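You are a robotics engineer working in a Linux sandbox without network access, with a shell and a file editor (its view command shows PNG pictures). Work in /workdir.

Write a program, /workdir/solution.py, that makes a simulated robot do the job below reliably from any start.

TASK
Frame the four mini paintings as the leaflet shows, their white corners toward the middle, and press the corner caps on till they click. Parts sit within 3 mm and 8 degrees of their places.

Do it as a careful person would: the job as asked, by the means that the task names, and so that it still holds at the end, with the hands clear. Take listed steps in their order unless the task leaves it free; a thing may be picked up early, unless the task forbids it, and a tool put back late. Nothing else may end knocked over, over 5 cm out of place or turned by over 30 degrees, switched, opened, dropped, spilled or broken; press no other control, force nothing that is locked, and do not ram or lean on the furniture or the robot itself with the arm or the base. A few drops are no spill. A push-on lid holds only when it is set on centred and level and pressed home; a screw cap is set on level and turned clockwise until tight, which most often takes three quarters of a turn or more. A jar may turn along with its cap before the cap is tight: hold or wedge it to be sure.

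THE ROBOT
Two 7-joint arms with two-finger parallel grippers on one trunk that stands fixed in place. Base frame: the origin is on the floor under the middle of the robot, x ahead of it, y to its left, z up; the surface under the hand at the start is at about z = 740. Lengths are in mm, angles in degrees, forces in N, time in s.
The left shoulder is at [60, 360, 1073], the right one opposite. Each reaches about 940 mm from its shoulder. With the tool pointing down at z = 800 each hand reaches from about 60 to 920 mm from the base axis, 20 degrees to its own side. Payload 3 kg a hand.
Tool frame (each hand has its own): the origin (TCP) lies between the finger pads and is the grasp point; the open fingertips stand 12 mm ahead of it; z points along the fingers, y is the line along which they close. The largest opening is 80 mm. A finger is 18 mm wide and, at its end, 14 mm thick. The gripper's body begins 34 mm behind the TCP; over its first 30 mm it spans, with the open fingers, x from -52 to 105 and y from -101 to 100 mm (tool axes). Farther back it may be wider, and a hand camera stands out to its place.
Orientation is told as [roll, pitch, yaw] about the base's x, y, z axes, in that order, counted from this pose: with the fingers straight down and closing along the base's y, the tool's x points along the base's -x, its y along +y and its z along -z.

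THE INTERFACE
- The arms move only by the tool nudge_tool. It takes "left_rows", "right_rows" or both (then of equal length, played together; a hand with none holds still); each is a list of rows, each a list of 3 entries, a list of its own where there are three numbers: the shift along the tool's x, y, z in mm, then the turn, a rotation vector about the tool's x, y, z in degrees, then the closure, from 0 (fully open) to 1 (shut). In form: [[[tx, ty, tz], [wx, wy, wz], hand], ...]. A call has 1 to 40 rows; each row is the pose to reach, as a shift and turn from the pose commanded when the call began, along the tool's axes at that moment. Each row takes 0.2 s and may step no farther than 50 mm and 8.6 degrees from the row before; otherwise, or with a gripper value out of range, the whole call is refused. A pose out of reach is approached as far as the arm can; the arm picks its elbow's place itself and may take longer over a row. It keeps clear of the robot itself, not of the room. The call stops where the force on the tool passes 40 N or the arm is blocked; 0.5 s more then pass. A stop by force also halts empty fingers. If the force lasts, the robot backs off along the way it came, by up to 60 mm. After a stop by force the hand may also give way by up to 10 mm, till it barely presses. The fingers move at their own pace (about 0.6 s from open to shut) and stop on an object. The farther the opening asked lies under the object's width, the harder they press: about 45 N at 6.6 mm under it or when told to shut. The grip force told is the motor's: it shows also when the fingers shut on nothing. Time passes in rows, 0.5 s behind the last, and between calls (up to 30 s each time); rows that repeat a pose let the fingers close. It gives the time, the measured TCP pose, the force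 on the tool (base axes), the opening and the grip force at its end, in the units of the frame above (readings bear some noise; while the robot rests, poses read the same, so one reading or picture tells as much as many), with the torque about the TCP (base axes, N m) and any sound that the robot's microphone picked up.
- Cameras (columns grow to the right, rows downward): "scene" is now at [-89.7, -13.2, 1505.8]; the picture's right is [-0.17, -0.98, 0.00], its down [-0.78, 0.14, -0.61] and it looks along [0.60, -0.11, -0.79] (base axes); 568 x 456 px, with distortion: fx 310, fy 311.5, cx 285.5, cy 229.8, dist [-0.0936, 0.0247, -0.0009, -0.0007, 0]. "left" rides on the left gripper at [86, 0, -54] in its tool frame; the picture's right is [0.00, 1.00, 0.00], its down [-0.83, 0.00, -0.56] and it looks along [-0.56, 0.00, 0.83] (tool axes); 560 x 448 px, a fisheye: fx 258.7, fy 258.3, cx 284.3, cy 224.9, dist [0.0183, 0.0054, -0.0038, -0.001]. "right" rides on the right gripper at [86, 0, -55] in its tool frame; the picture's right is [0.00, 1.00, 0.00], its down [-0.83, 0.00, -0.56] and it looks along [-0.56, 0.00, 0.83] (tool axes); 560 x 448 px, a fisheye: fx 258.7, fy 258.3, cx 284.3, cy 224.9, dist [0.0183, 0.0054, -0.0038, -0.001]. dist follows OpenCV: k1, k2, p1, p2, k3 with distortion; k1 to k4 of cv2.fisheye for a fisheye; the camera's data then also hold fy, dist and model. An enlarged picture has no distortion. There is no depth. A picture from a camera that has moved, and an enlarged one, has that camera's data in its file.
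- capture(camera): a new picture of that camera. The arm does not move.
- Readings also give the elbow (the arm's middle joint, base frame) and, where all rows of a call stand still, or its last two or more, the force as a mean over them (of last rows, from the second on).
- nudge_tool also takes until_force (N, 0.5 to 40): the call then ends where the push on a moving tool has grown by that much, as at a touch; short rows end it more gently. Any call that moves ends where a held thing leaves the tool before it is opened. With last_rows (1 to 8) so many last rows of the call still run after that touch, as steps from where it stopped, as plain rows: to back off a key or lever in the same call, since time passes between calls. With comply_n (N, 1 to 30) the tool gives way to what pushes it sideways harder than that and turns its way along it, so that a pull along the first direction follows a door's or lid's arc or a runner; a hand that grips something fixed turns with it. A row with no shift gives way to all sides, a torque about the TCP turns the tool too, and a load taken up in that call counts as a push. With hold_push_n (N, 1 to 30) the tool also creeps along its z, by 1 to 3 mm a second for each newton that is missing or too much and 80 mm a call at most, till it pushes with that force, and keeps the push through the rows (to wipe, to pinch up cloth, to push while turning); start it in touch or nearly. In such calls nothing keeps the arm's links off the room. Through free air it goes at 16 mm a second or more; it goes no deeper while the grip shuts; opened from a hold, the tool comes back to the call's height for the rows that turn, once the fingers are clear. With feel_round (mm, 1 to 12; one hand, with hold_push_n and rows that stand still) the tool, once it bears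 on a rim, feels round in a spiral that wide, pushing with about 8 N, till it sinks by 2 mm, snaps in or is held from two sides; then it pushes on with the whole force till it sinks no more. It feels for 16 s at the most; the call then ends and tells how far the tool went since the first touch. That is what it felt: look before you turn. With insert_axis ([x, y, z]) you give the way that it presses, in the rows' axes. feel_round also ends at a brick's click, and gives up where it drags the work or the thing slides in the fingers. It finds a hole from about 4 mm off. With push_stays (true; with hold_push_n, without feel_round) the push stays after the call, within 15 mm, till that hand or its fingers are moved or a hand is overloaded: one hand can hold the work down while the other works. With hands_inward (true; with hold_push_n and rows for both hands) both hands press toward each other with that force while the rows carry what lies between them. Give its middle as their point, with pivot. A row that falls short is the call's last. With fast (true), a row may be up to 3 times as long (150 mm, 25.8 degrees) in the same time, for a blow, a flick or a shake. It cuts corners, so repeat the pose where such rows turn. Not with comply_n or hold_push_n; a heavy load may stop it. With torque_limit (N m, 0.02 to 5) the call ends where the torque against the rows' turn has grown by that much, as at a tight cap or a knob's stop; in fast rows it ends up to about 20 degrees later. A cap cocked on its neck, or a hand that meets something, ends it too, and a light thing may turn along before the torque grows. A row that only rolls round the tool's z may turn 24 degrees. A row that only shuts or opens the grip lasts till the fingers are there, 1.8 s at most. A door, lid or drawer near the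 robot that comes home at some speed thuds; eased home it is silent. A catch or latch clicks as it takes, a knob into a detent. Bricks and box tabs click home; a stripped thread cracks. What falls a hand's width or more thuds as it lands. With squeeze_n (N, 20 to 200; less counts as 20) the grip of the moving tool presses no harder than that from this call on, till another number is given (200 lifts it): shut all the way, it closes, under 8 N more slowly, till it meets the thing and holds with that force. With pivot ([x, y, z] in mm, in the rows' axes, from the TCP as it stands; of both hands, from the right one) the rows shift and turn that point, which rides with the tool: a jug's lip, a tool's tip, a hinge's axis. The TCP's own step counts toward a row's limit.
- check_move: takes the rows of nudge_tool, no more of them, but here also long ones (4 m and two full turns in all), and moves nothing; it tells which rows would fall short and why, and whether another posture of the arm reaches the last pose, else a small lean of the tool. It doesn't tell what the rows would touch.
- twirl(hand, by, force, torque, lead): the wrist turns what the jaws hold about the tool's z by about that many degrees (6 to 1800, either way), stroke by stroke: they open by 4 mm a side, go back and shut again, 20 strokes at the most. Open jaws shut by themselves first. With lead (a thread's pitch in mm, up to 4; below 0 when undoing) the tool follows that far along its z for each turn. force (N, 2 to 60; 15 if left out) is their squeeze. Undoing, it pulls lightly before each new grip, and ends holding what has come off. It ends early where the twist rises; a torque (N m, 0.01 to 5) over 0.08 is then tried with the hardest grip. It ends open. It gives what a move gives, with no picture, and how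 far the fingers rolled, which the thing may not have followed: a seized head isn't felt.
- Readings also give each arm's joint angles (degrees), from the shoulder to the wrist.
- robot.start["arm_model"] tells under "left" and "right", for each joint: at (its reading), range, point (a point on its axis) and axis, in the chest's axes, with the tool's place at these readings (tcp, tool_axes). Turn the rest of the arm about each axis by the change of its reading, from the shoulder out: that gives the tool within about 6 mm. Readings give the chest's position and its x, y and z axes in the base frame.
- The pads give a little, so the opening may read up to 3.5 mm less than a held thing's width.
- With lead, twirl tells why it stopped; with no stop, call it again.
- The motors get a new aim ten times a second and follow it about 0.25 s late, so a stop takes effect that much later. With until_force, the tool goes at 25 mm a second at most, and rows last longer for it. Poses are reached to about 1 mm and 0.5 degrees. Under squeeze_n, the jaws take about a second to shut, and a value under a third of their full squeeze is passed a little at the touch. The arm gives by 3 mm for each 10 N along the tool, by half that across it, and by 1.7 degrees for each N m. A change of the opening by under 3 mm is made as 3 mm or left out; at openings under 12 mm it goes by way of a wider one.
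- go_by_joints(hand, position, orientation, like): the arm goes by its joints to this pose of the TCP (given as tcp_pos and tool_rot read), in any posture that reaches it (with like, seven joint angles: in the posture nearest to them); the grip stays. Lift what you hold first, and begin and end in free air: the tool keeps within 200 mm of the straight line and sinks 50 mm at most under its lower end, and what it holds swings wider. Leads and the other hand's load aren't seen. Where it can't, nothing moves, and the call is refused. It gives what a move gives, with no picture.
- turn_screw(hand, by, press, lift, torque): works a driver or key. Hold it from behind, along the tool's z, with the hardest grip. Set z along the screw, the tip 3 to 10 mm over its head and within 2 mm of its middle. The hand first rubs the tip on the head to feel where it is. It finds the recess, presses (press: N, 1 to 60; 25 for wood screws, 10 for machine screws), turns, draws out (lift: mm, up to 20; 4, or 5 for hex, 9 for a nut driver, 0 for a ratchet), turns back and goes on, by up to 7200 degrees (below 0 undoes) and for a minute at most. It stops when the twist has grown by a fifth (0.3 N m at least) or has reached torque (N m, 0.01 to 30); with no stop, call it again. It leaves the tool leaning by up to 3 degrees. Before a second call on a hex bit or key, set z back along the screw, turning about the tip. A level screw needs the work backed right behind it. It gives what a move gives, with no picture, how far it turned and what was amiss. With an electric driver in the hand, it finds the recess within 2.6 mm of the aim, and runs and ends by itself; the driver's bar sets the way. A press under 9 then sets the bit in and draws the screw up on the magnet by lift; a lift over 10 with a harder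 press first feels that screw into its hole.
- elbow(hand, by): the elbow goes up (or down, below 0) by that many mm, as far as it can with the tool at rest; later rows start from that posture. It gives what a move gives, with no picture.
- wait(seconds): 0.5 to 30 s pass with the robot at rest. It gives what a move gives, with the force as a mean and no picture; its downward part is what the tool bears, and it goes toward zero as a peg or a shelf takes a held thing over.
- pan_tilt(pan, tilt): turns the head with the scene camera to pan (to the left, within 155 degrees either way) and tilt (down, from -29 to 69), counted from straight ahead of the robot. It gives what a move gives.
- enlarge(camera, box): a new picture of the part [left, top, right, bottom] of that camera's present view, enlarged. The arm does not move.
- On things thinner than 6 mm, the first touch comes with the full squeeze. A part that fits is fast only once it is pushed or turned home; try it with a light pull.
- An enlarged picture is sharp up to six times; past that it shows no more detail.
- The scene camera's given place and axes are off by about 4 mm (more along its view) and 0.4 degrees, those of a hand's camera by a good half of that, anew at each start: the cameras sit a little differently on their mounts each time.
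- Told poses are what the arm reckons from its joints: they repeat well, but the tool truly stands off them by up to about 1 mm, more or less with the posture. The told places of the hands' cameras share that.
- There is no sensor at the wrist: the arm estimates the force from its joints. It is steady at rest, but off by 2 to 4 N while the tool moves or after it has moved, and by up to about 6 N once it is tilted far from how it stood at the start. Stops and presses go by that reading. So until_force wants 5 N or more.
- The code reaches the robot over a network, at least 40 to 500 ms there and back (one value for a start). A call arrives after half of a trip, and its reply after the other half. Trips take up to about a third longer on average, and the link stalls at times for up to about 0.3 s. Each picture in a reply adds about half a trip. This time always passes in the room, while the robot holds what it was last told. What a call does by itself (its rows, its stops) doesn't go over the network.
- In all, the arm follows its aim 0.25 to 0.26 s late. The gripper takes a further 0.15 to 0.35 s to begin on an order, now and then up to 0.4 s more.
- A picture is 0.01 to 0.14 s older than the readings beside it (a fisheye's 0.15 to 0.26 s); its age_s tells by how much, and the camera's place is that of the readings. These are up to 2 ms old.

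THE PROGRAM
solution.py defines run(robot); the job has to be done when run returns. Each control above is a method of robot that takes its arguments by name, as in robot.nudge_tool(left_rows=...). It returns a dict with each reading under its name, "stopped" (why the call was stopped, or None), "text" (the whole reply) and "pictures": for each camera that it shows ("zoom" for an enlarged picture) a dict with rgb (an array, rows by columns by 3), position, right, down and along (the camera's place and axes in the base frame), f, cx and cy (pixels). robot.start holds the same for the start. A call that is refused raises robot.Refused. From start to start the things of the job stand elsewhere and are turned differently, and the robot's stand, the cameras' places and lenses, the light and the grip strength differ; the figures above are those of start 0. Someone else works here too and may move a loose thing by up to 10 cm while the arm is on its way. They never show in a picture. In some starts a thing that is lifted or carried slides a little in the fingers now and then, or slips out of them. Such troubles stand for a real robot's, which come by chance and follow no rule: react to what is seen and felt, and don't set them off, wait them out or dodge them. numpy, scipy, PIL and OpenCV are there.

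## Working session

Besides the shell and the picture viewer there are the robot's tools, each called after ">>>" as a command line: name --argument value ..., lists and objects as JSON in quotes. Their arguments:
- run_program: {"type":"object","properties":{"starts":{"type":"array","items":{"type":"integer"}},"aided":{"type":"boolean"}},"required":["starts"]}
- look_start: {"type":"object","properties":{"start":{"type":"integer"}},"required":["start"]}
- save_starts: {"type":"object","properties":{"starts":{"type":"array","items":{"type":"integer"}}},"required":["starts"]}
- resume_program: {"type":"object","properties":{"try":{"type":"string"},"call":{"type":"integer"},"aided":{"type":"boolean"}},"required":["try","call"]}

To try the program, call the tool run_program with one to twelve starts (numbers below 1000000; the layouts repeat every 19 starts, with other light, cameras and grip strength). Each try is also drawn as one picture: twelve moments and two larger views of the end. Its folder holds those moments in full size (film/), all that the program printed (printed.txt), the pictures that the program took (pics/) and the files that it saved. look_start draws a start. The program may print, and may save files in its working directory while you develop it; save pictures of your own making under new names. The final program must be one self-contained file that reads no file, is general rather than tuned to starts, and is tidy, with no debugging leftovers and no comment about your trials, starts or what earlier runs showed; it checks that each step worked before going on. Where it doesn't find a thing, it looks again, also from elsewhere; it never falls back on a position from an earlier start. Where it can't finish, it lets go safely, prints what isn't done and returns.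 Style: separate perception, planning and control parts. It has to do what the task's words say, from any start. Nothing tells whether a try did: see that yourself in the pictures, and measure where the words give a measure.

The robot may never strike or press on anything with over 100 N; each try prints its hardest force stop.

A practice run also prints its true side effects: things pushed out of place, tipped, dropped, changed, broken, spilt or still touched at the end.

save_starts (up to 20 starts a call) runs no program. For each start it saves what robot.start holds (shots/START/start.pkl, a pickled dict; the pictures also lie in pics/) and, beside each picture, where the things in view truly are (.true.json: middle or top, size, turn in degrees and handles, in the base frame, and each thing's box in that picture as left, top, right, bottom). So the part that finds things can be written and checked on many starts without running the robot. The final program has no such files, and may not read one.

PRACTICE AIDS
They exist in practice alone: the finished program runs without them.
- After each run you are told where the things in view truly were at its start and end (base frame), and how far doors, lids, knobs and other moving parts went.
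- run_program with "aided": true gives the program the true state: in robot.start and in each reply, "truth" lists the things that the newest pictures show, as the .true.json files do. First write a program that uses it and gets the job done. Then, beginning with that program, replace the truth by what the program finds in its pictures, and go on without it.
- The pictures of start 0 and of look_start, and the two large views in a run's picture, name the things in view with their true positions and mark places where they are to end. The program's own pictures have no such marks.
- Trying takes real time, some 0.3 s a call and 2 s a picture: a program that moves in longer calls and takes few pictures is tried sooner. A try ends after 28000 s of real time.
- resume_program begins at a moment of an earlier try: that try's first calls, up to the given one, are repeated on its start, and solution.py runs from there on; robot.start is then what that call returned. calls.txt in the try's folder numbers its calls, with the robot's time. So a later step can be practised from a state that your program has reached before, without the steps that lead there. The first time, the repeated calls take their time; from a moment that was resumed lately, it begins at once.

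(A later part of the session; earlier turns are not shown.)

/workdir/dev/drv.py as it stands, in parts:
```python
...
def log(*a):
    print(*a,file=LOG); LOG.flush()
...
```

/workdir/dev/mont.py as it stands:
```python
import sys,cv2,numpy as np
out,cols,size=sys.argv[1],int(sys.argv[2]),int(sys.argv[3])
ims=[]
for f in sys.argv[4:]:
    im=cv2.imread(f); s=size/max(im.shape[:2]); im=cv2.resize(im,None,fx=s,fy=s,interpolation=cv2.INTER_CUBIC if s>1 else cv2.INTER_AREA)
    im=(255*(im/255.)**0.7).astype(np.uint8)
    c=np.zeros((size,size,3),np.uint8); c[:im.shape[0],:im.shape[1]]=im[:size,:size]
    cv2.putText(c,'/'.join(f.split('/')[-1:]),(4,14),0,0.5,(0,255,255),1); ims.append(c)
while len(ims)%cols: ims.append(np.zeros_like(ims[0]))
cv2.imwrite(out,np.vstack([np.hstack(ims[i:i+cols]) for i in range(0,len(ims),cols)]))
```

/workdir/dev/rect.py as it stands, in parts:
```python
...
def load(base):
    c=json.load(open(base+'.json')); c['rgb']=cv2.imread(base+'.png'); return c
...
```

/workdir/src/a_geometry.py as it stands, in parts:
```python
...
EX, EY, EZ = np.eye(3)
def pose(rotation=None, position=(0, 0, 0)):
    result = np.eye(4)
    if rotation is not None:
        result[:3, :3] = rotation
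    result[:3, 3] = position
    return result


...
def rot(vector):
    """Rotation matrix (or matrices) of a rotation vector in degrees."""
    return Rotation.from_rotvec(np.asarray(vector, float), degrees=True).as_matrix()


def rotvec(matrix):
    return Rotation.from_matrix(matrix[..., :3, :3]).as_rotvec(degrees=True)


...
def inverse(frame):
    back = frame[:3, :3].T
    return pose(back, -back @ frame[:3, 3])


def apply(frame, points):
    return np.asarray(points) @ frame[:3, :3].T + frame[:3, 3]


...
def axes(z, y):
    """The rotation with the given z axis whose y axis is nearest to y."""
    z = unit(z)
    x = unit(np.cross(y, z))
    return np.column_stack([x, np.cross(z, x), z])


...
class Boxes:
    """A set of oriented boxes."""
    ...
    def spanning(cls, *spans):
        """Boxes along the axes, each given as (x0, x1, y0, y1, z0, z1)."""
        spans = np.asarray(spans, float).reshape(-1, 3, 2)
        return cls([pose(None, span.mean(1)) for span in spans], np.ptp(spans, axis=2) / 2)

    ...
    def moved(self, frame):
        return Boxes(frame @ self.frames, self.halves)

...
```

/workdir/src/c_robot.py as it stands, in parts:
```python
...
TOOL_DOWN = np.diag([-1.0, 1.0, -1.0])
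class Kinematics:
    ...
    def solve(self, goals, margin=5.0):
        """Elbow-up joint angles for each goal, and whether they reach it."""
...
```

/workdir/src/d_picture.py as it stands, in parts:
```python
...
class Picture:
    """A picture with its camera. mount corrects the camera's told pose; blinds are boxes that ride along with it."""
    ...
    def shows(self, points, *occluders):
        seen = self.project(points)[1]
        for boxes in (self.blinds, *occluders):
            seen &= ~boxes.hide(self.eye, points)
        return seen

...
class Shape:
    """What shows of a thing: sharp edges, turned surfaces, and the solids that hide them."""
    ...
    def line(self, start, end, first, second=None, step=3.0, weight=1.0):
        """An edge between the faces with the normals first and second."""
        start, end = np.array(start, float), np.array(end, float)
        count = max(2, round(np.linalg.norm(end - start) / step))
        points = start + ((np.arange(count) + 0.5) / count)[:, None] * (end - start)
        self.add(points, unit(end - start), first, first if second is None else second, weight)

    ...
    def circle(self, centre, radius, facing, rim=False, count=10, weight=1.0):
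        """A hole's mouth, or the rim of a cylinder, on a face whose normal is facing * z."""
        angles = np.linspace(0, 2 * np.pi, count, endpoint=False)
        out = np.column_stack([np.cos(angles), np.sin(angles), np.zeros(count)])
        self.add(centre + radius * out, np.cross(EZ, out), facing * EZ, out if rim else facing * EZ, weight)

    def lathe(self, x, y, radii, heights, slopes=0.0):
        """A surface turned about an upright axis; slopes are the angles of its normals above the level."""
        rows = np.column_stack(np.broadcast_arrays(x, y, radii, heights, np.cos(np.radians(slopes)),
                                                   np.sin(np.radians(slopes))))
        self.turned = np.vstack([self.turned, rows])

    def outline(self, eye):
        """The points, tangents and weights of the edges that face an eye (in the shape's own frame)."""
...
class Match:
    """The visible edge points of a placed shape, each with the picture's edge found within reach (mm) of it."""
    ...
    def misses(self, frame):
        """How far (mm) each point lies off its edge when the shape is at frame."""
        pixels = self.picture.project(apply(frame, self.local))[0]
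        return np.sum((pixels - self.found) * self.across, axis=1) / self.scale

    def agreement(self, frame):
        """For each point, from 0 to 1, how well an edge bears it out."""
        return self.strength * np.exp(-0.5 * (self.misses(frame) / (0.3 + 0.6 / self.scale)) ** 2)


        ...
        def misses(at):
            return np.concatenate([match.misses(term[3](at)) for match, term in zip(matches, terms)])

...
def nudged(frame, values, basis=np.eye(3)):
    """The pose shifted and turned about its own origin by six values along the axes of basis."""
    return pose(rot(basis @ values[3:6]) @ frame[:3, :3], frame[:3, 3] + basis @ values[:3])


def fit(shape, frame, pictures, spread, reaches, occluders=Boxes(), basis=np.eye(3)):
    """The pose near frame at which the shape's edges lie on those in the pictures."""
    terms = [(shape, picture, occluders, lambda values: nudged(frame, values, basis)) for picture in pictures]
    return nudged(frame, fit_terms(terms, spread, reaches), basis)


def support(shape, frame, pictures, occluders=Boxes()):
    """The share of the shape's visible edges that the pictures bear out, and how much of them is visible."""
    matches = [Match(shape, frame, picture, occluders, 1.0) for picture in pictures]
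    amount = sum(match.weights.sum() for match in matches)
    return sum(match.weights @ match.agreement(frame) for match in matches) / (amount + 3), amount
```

View /workdir/v/a.png

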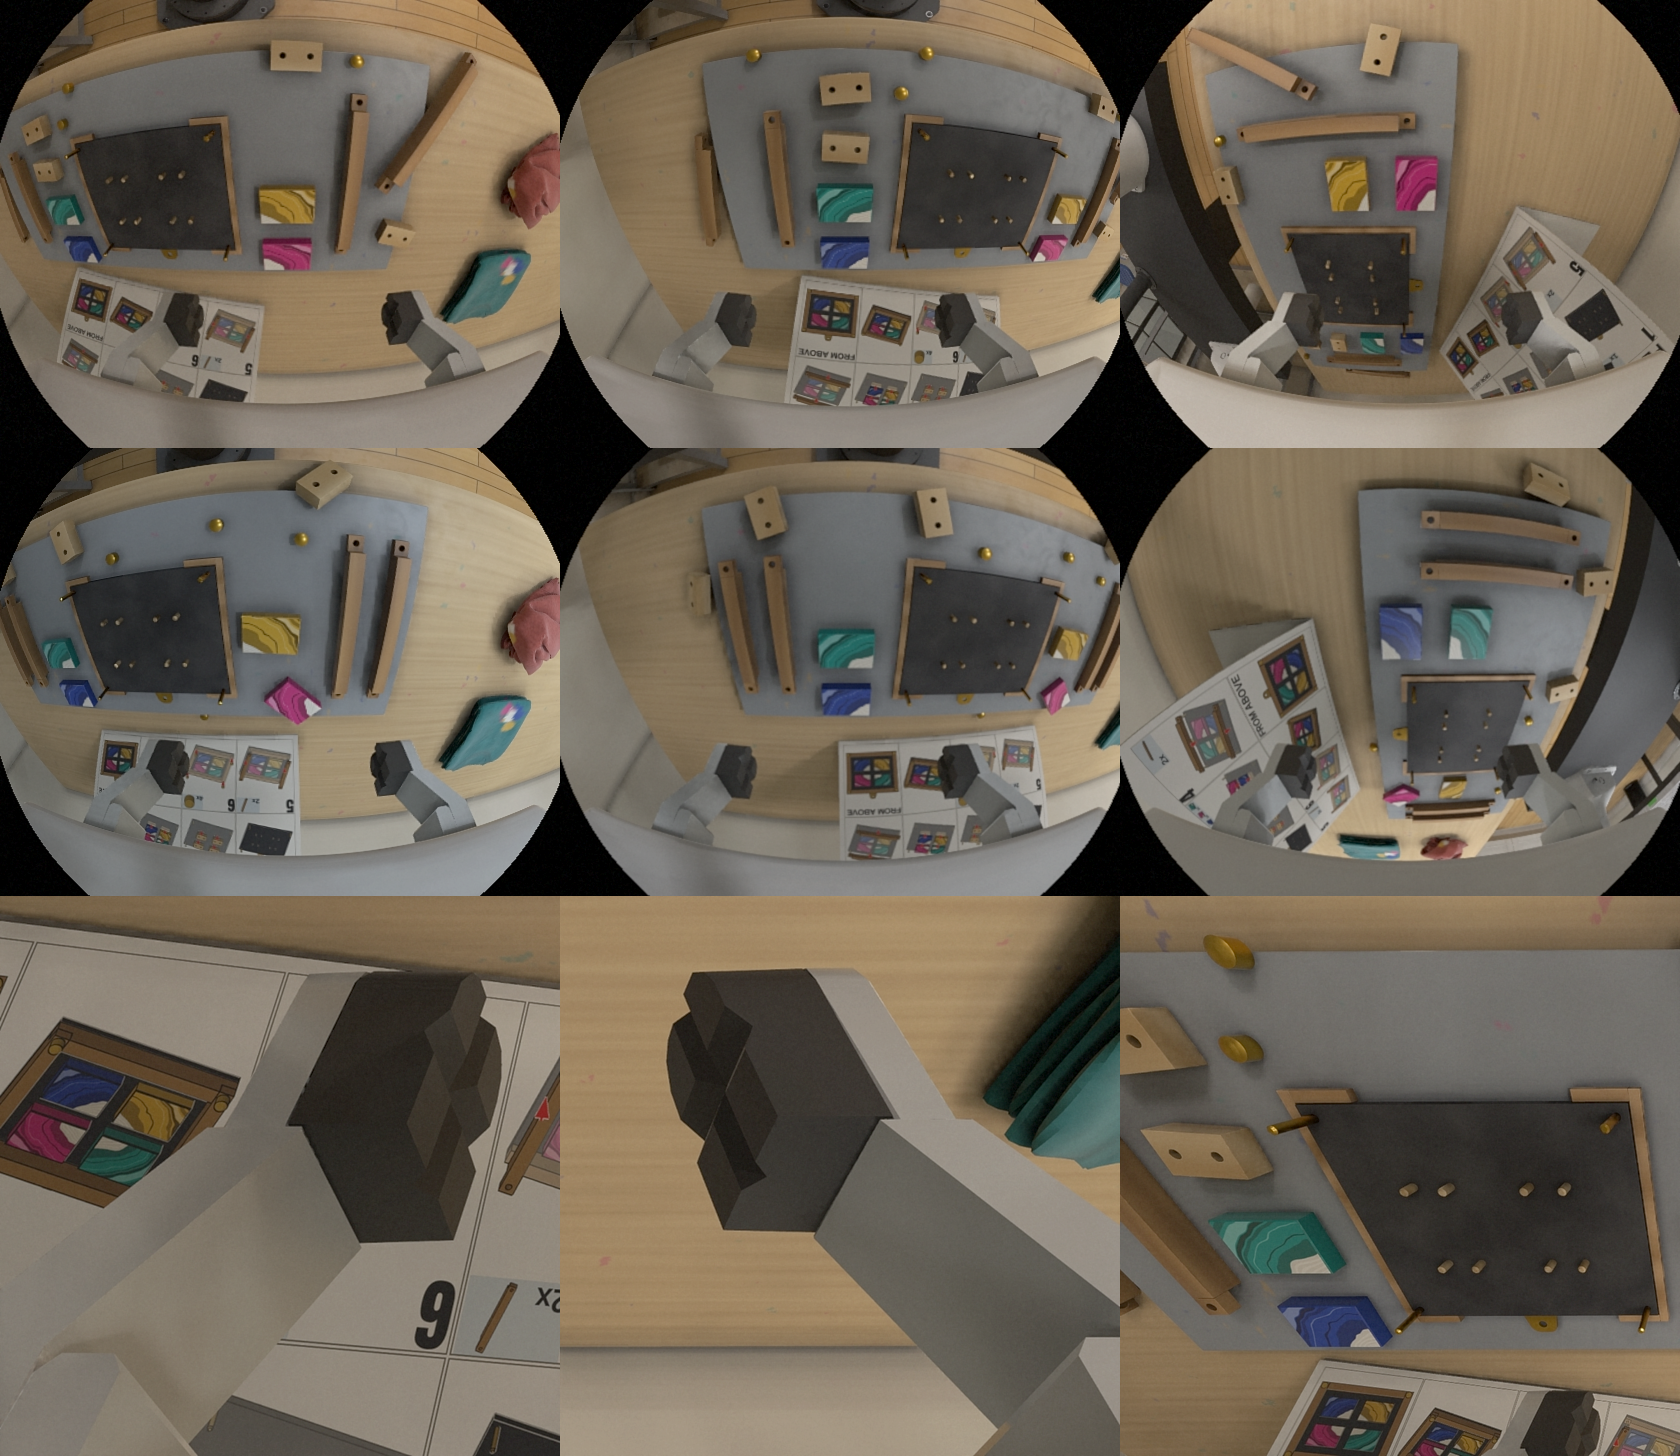

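View /workdir/v/b.png

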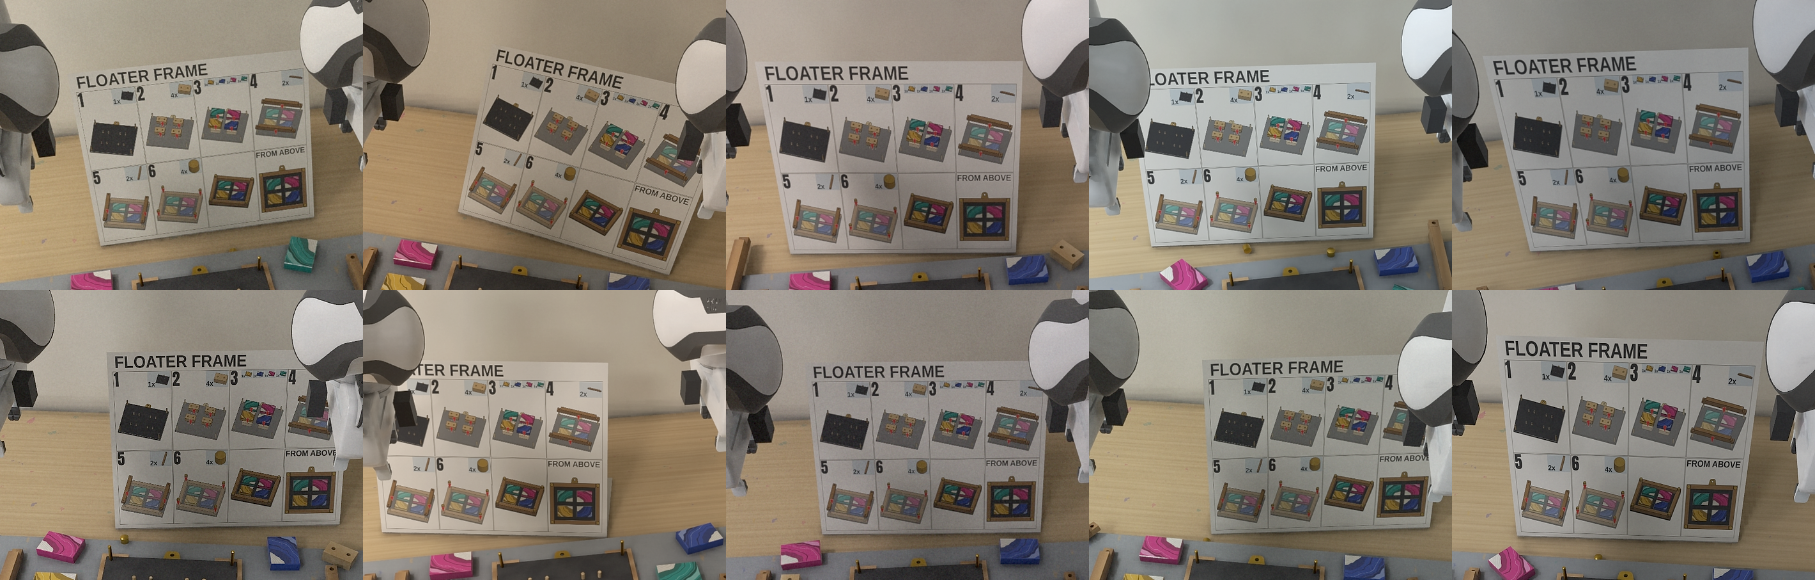

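```bash
cd /workdir
cat > dev/lib.py <<'EOF'
import pickle,time,json,sys,glob
for f in ['src/a_geometry.py','src/c_robot.py','src/d_picture.py']: exec(open('/workdir/'+f).read())
np.set_printoptions(suppress=True,linewidth=180,precision=2)
MAT={0:(485,-80),1:(485,70),2:(435,20),3:(485,-80),4:(435,-30),5:(585,70),6:(685,-30),7:(485,20),8:(435,70),9:(435,70),10:(485,-30),11:(485,70),12:(435,-30),13:(535,120),14:(435,120),15:(485,120),16:(535,20),17:(435,70),18:(685,-30)}
def tcp(read,k): return pose(Rotation.from_euler('xyz',read[k+'_tool_rot'],degrees=True).as_matrix()@TOOL_DOWN,read[k+'_tcp_pos'])
def draw(pic,items,scale=1,gamma=0.7):
    im=(255*(pic.rgb[...,::-1]/255.)**gamma).astype(np.uint8).copy()
    if scale!=1: im=cv2.resize(im,None,fx=scale,fy=scale,interpolation=cv2.INTER_CUBIC)
    for it in items:
        m=Match(it[0],it[1],pic,it[2] if len(it)>2 else Boxes(),1.0)
        for uv,a in zip(m.pixels,m.agreement(it[1])):
            cv2.circle(im,tuple((((uv+0.5)*scale-0.5)*16).astype(int)),16,(0,255,0) if a>0.4 else (0,0,255),-1,cv2.LINE_AA,4)
    return im
def tile(ims,cols,path,size=None):
    if size: ims=[cv2.resize(i,None,fx=size/max(i.shape[:2]),fy=size/max(i.shape[:2]),interpolation=cv2.INTER_AREA) for i in ims]
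    h=max(i.shape[0] for i in ims); w=max(i.shape[1] for i in ims)
    ims=[np.pad(i,((0,h-i.shape[0]),(0,w-i.shape[1]),(0,0))) for i in ims]
    while len(ims)%cols: ims.append(np.zeros_like(ims[0]))
    cv2.imwrite(path,np.vstack([np.hstack(ims[i:i+cols]) for i in range(0,len(ims),cols)]))
def fit_shape(make,P,free,views,reaches,prior=1.0,spread=(5,5,5,2,2,2),blind=None):
    """views: list of [pic, frame]; fits shape params and each frame"""
    P=dict(P)
    for reach in reaches:
        sh=make(P); n=len(free); H=np.eye(n)/prior**2*0.01; g=np.zeros(n)
        pert=[make({**P,k:P[k]+1e-3}) for k in free]
        for v in views:
            v[1]=fit(sh,v[1],[v[0]],spread,[reach])
            pic,T=v; m=Match(sh,T,pic,Boxes(),reach); eye=apply(inverse(T),pic.eye)
            loc=sh.outline(eye)[0]; seen=pic.shows(apply(T,loc),Boxes()); r=m.misses(T); cols=[]; base=m.local
            for s2 in pert:
                l2=s2.outline(eye)[0]
                if l2.shape!=loc.shape: cols.append(np.zeros(len(r))); continue
                m.local=l2[seen]; cols.append((m.misses(T)-r)/1e-3)
            m.local=base
            A=np.column_stack(cols); B=np.column_stack([(m.misses(nudged(T,p))-r)/0.01 for p in np.eye(6)*0.01])
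            noise=0.1+0.5/m.scale; w=m.strength/noise**2/(1+(r/np.maximum(0.3*reach,noise))**2)**2
            BB=B.T@(B*w[:,None])+np.diag(1/np.array(spread,float)**2); K=np.linalg.solve(BB,B.T@(A*w[:,None]))
            H+=A.T@(A*w[:,None])-(A*w[:,None]).T@B@K; g+=(A-B@K).T@(w*r)
        d=-np.linalg.solve(H,g)
        for k,x in zip(free,d): P[k]+=x
    print({k:(round(float(P[k]),2),round(float(s),2)) for k,s in zip(free,np.sqrt(np.diag(np.linalg.inv(H))))})
    return P
EOF
cat > dev/m_panel.py <<'EOF'
exec(open('dev/lib.py').read())
def make(P):
    a,b,h=P['a'],P['b'],P['h']
    sh=Shape(Boxes.spanning((-a,a,-b,b,0,h)))
    for s in (-1,1):
        sh.line((s*a,-70 if s<0 else 20,h),(s*a,70,h),EZ,step=6)
        for t in (-1,1):
            sh.line((s*a,t*75,h),(s*a,t*110,h),EZ,step=6)
            sh.line((s*P['jx'],t*76,P['jh']),(s*P['jx'],t*120,P['jh']),EZ,step=6)
            sh.line((s*94,t*P['jy'],P['jh']),(0,t*P['jy'],P['jh']),EZ,step=6)
            sh.line((s*90,t*b,h),(0,t*b,h),EZ,step=6)
            sh.lathe(s*P['qx'],t*P['qy'],P['qr'],np.linspace(12,37,8))
            sh.circle((s*P['qx'],t*P['qy'],P['qh']),P['qr'],1,rim=True)
            for u in (-1,1):
                sh.lathe(s*P['px'],t*P['py']+u*P['pd'],P['pr'],np.linspace(9,15,3))
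                sh.circle((s*P['px'],t*P['py']+u*P['pd'],P['ph']),P['pr'],1,rim=True)
        sh.line((-15+s*160+P['mx'],-355,0),(-15+s*160+P['mx'],355,0),EZ,step=12)
        sh.line((-170,s*360,0),(140,s*360,0),EZ,step=12)
    return sh
P=dict(a=93,b=113,h=6,jx=101.5,jy=121.5,jh=6,qx=84,qy=104,qr=3,qh=39,px=33,py=43,pd=14,pr=3,ph=17,mx=0)
views=[]
for s in range(10):
    S=pickle.load(open(f'runs/004_start{s}/shots.pkl','rb'))
    for k in ('p1_left','p1_right','p2_left','p2_right'):
        pic=Picture(S[k],blinds=Boxes.spanning((-10,10,38,70,-34,13),(-10,10,-70,-38,-34,13),(-22,22,-102,102,-100,-33)).moved(tcp(S[k]['read'],S[k]['cam'])))
        T=pose(None,(MAT[s][0]+15,MAT[s][1],758))
        views.append([pic,fit(make(P),T,[pic],(5,5,5,1,1,1),(10,6,3,2))])
P=fit_shape(make,P,[k for k in P if k not in('qy',)],views,(2,1.5,1.5,1,1,1))
print([round(support(make(P),v[1],[v[0]])[0],2) for v in views])
tile([draw(v[0],[(make(P),v[1])],1.5) for v in views[:4:2]],2,'v/a.png')
EOF
python3 dev/m_panel.py | sed 's/np.float64//g'
```

```text
Traceback (most recent call last):
  File "/workdir/dev/m_panel.py", line 25, in <module>
    pic=Picture(S[k],blinds=Boxes.spanning((-10,10,38,70,-34,13),(-10,10,-70,-38,-34,13),(-22,22,-102,102,-100,-33)).moved(tcp(S[k]['read'],S[k]['cam'])))
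                                                                                                                           ~~~^^^^^^^^^^^^^^^^^^^^^^^^^^
  File "<string>", line 5, in tcp
KeyError: 'left_tool_rot'
```

View /workdir/v/a.png

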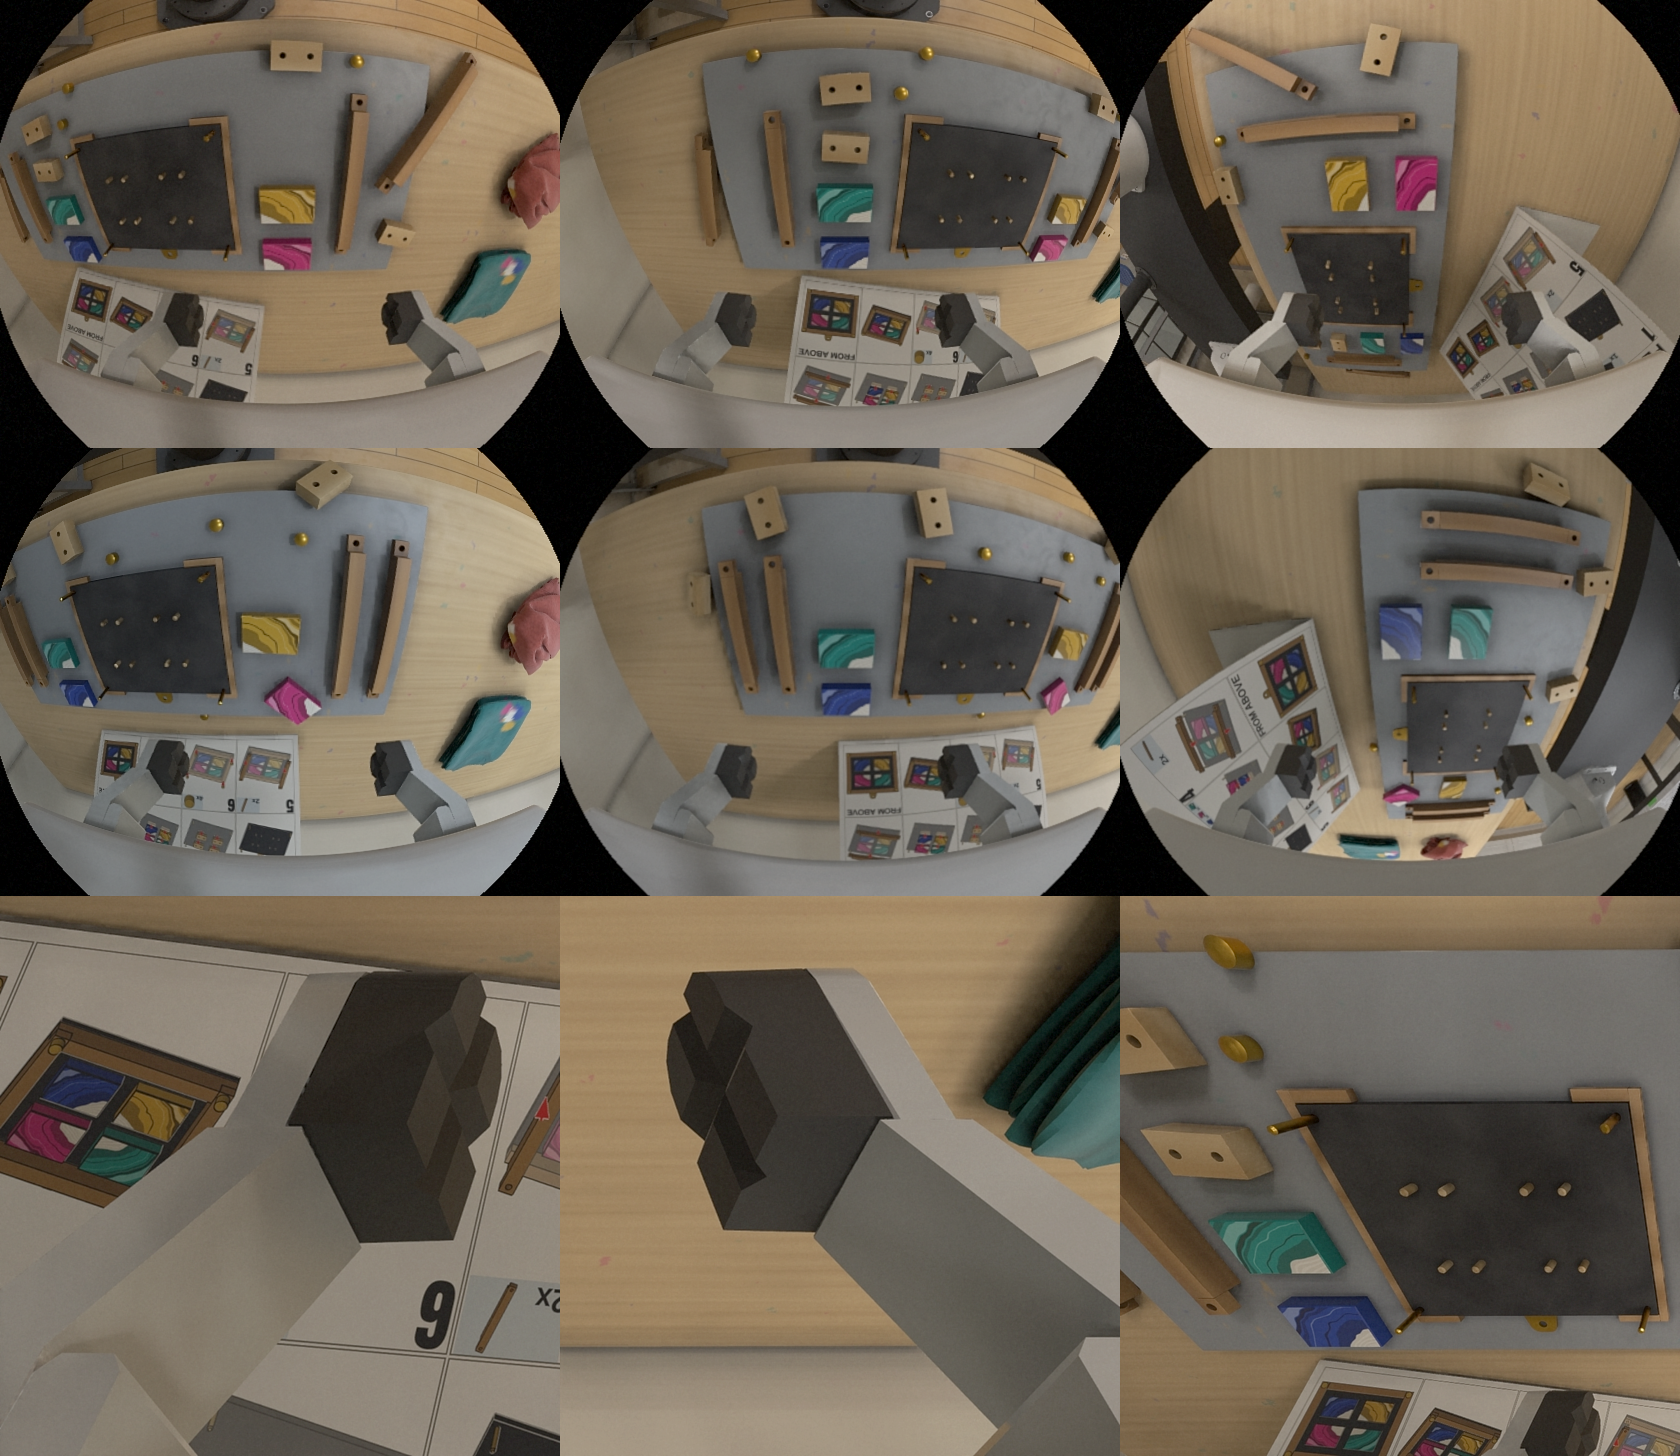

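```bash
cd /workdir; cat > dev/t.py <<'EOF'
exec(open('dev/lib.py').read())
import re
for s in range(6):
    st=pickle.load(open(f'shots/{s}/start.pkl','rb'))
    S=pickle.load(open(f'runs/004_start{s}/shots.pkl','rb'))
    L=[l for l in open(f'runs/004_start{s}/log.txt') if l.startswith('go')]
    for i,k in enumerate(('left','right')):
        m=inverse(tcp(st,k))@Picture(st['pictures'][k]).frame
        out=[np.r_[m[:3,3],rotvec(m[:3,:3]@rot(EY*-34.2).T@rot(EZ*-90) if 0 else m)]]
        for j,v in ((0,'v1_'),(2,'v2_')):
            g=re.findall(r'\[([^\]]*)\]',L[i+j]); r={k+'_tcp_pos':eval(g[1]),k+'_tool_rot':eval(g[2])}
            m=inverse(tcp(r,k))@Picture(S[v+k]).frame; out.append(np.r_[m[:3,3],rotvec(m)])
        print(s,k,*out, S['v1_'+k]['position'],S['p1_'+k]['position'])
print(S['v1_left']['read'].keys())
EOF
python3 dev/t.py
```

```text
0 left [ 87.    -0.1  -55.7  -26.78 -26.79  87.  ] [ 87.    -0.2  -56.   -26.78 -26.77  87.02] [ 85.8   -1.59 -55.49 -26.81 -26.88  86.99] [ 354.3  104.8 1059.6] [ 354.3  104.8 1059.6]
0 right [ 86.2   -0.25 -54.3  -26.76 -26.72  87.03] [ 86.4   -0.15 -54.1  -26.76 -26.7   87.03] [ 85.79   1.01 -54.1  -26.79 -26.8   87.06] [ 354.1 -275.4 1058.5] [ 354.1 -275.4 1058.5]
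1 left [ 84.5    0.5  -55.4  -26.93 -26.85  87.11] [ 84.5    0.8  -55.5  -26.93 -26.85  87.09] [ 85.6    0.61 -55.85 -26.84 -26.65  87.12] [ 350.9  260.6 1059.3] [ 350.9  260.7 1059.3]
1 right [ 85.     0.3  -54.2  -26.9  -26.85  87.08] [ 85.3    0.7  -54.5  -26.91 -26.83  87.07] [ 85.4   -0.56 -54.5  -26.77 -26.95  87.13] [ 350.7 -119.3 1058.6] [ 350.7 -119.3 1058.6]
2 left [ 85.8    1.65 -55.8  -26.87 -26.81  87.05] [ 85.8    1.55 -56.1  -26.85 -26.79  87.07] [ 87.2   -0.56 -55.95 -26.88 -26.74  87.05] [ 310.4  217.  1059.6] [ 310.4  217.  1059.6]
2 right [ 85.6    1.05 -54.1  -26.81 -26.79  87.07] [ 85.7    1.05 -54.6  -26.82 -26.83  87.06] [ 84.49   0.21 -54.11 -26.78 -26.88  86.99] [ 310.  -164.6 1058.5] [ 310.  -164.6 1058.5]
3 left [ 84.7   -0.45 -55.4  -26.73 -26.86  87.1 ] [ 84.7   -0.65 -55.6  -26.74 -26.84  87.1 ] [ 85.01   0.91 -55.7  -26.83 -26.83  87.05] [ 341.2  109.1 1059.2] [ 341.2  109.1 1059.2]
3 right [ 84.91  -0.15 -54.15 -26.76 -26.75  87.14] [ 84.71  -0.15 -54.45 -26.71 -26.81  87.11] [ 86.09  -0.85 -54.1  -26.82 -26.74  87.16] [ 341.  -270.5 1058.7] [ 341.  -270.5 1058.7]
4 left [ 86.1   -1.   -55.4  -26.73 -26.78  87.09] [ 86.    -1.   -55.5  -26.76 -26.77  87.12] [ 84.39  -0.64 -55.4  -26.84 -26.78  87.  ] [ 299.7  164.1 1059.3] [ 299.8  164.1 1059.3]
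4 right [ 86.    -0.8  -54.3  -26.77 -26.8   87.03] [ 85.6   -1.   -54.3  -26.78 -26.81  87.04] [ 86.39   0.75 -54.25 -26.71 -26.75  87.15] [ 300.1 -216.1 1058.5] [ 300.1 -216.1 1058.5]
5 left [ 84.4    0.35 -55.55 -26.69 -26.82  87.14] [ 84.5    0.35 -55.55 -26.74 -26.8   87.13] [ 86.     0.79 -55.4  -26.79 -26.91  87.06] [ 462.1  259.9 1059.3] [ 462.1  259.9 1059.3]
5 right [ 84.89   0.2  -54.05 -26.73 -26.83  87.08] [ 85.39   0.2  -54.25 -26.74 -26.82  87.09] [ 85.2   -0.54 -54.1  -26.77 -26.8   87.18] [ 460.9 -120.2 1058.4] [ 460.9 -120.2 1058.4]
dict_keys(['stopped', 'taken', 'truth'])
```

```bash
cd /workdir; cat >> dev/lib.py <<'EOF'
MOUNT=pose(axes([-0.562,0,0.827],[-0.827,0,-0.562]),(85.5,0,-55))
def handpic(shot):
    p=Picture(shot); p.tool=p.frame@inverse(MOUNT)
    p.blinds=Boxes.spanning((-10,10,38,70,-34,13),(-10,10,-70,-38,-34,13),(-22,22,-102,102,-100,-33)).moved(p.tool); return p
EOF
sed -i 's/pic=Picture(S\[k\],blinds.*/pic=handpic(S[k])/' dev/m_panel.py; python3 dev/m_panel.py | sed 's/np.float64//g'
```

```text
{'a': (93.86, 0.02), 'b': (114.04, 0.02), 'h': (8.08, 0.05), 'jx': (101.72, 0.02), 'jy': (121.69, 0.02), 'jh': (7.41, 0.05), 'qx': (84.19, 0.02), 'qr': (2.81, 0.01), 'qh': (40.48, 0.06), 'px': (34.06, 0.01), 'py': (44.03, 0.01), 'pd': (14.01, 0.01), 'pr': (2.92, 0.01), 'ph': (20.59, 0.05), 'mx': (-0.02, 0.02)}
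[(0.86), (0.84), (0.83), (0.85), (0.86), (0.83), (0.84), (0.84), (0.82), (0.81), (0.83), (0.84), (0.83), (0.79), (0.82), (0.82), (0.88), (0.77), (0.85), (0.78), (0.84), (0.81), (0.82), (0.85), (0.86), (0.79), (0.88), (0.75), (0.84), (0.75), (0.85), (0.75), (0.88), (0.75), (0.88), (0.41), (0.89), (0.54), (0.87), (0.82)]
```

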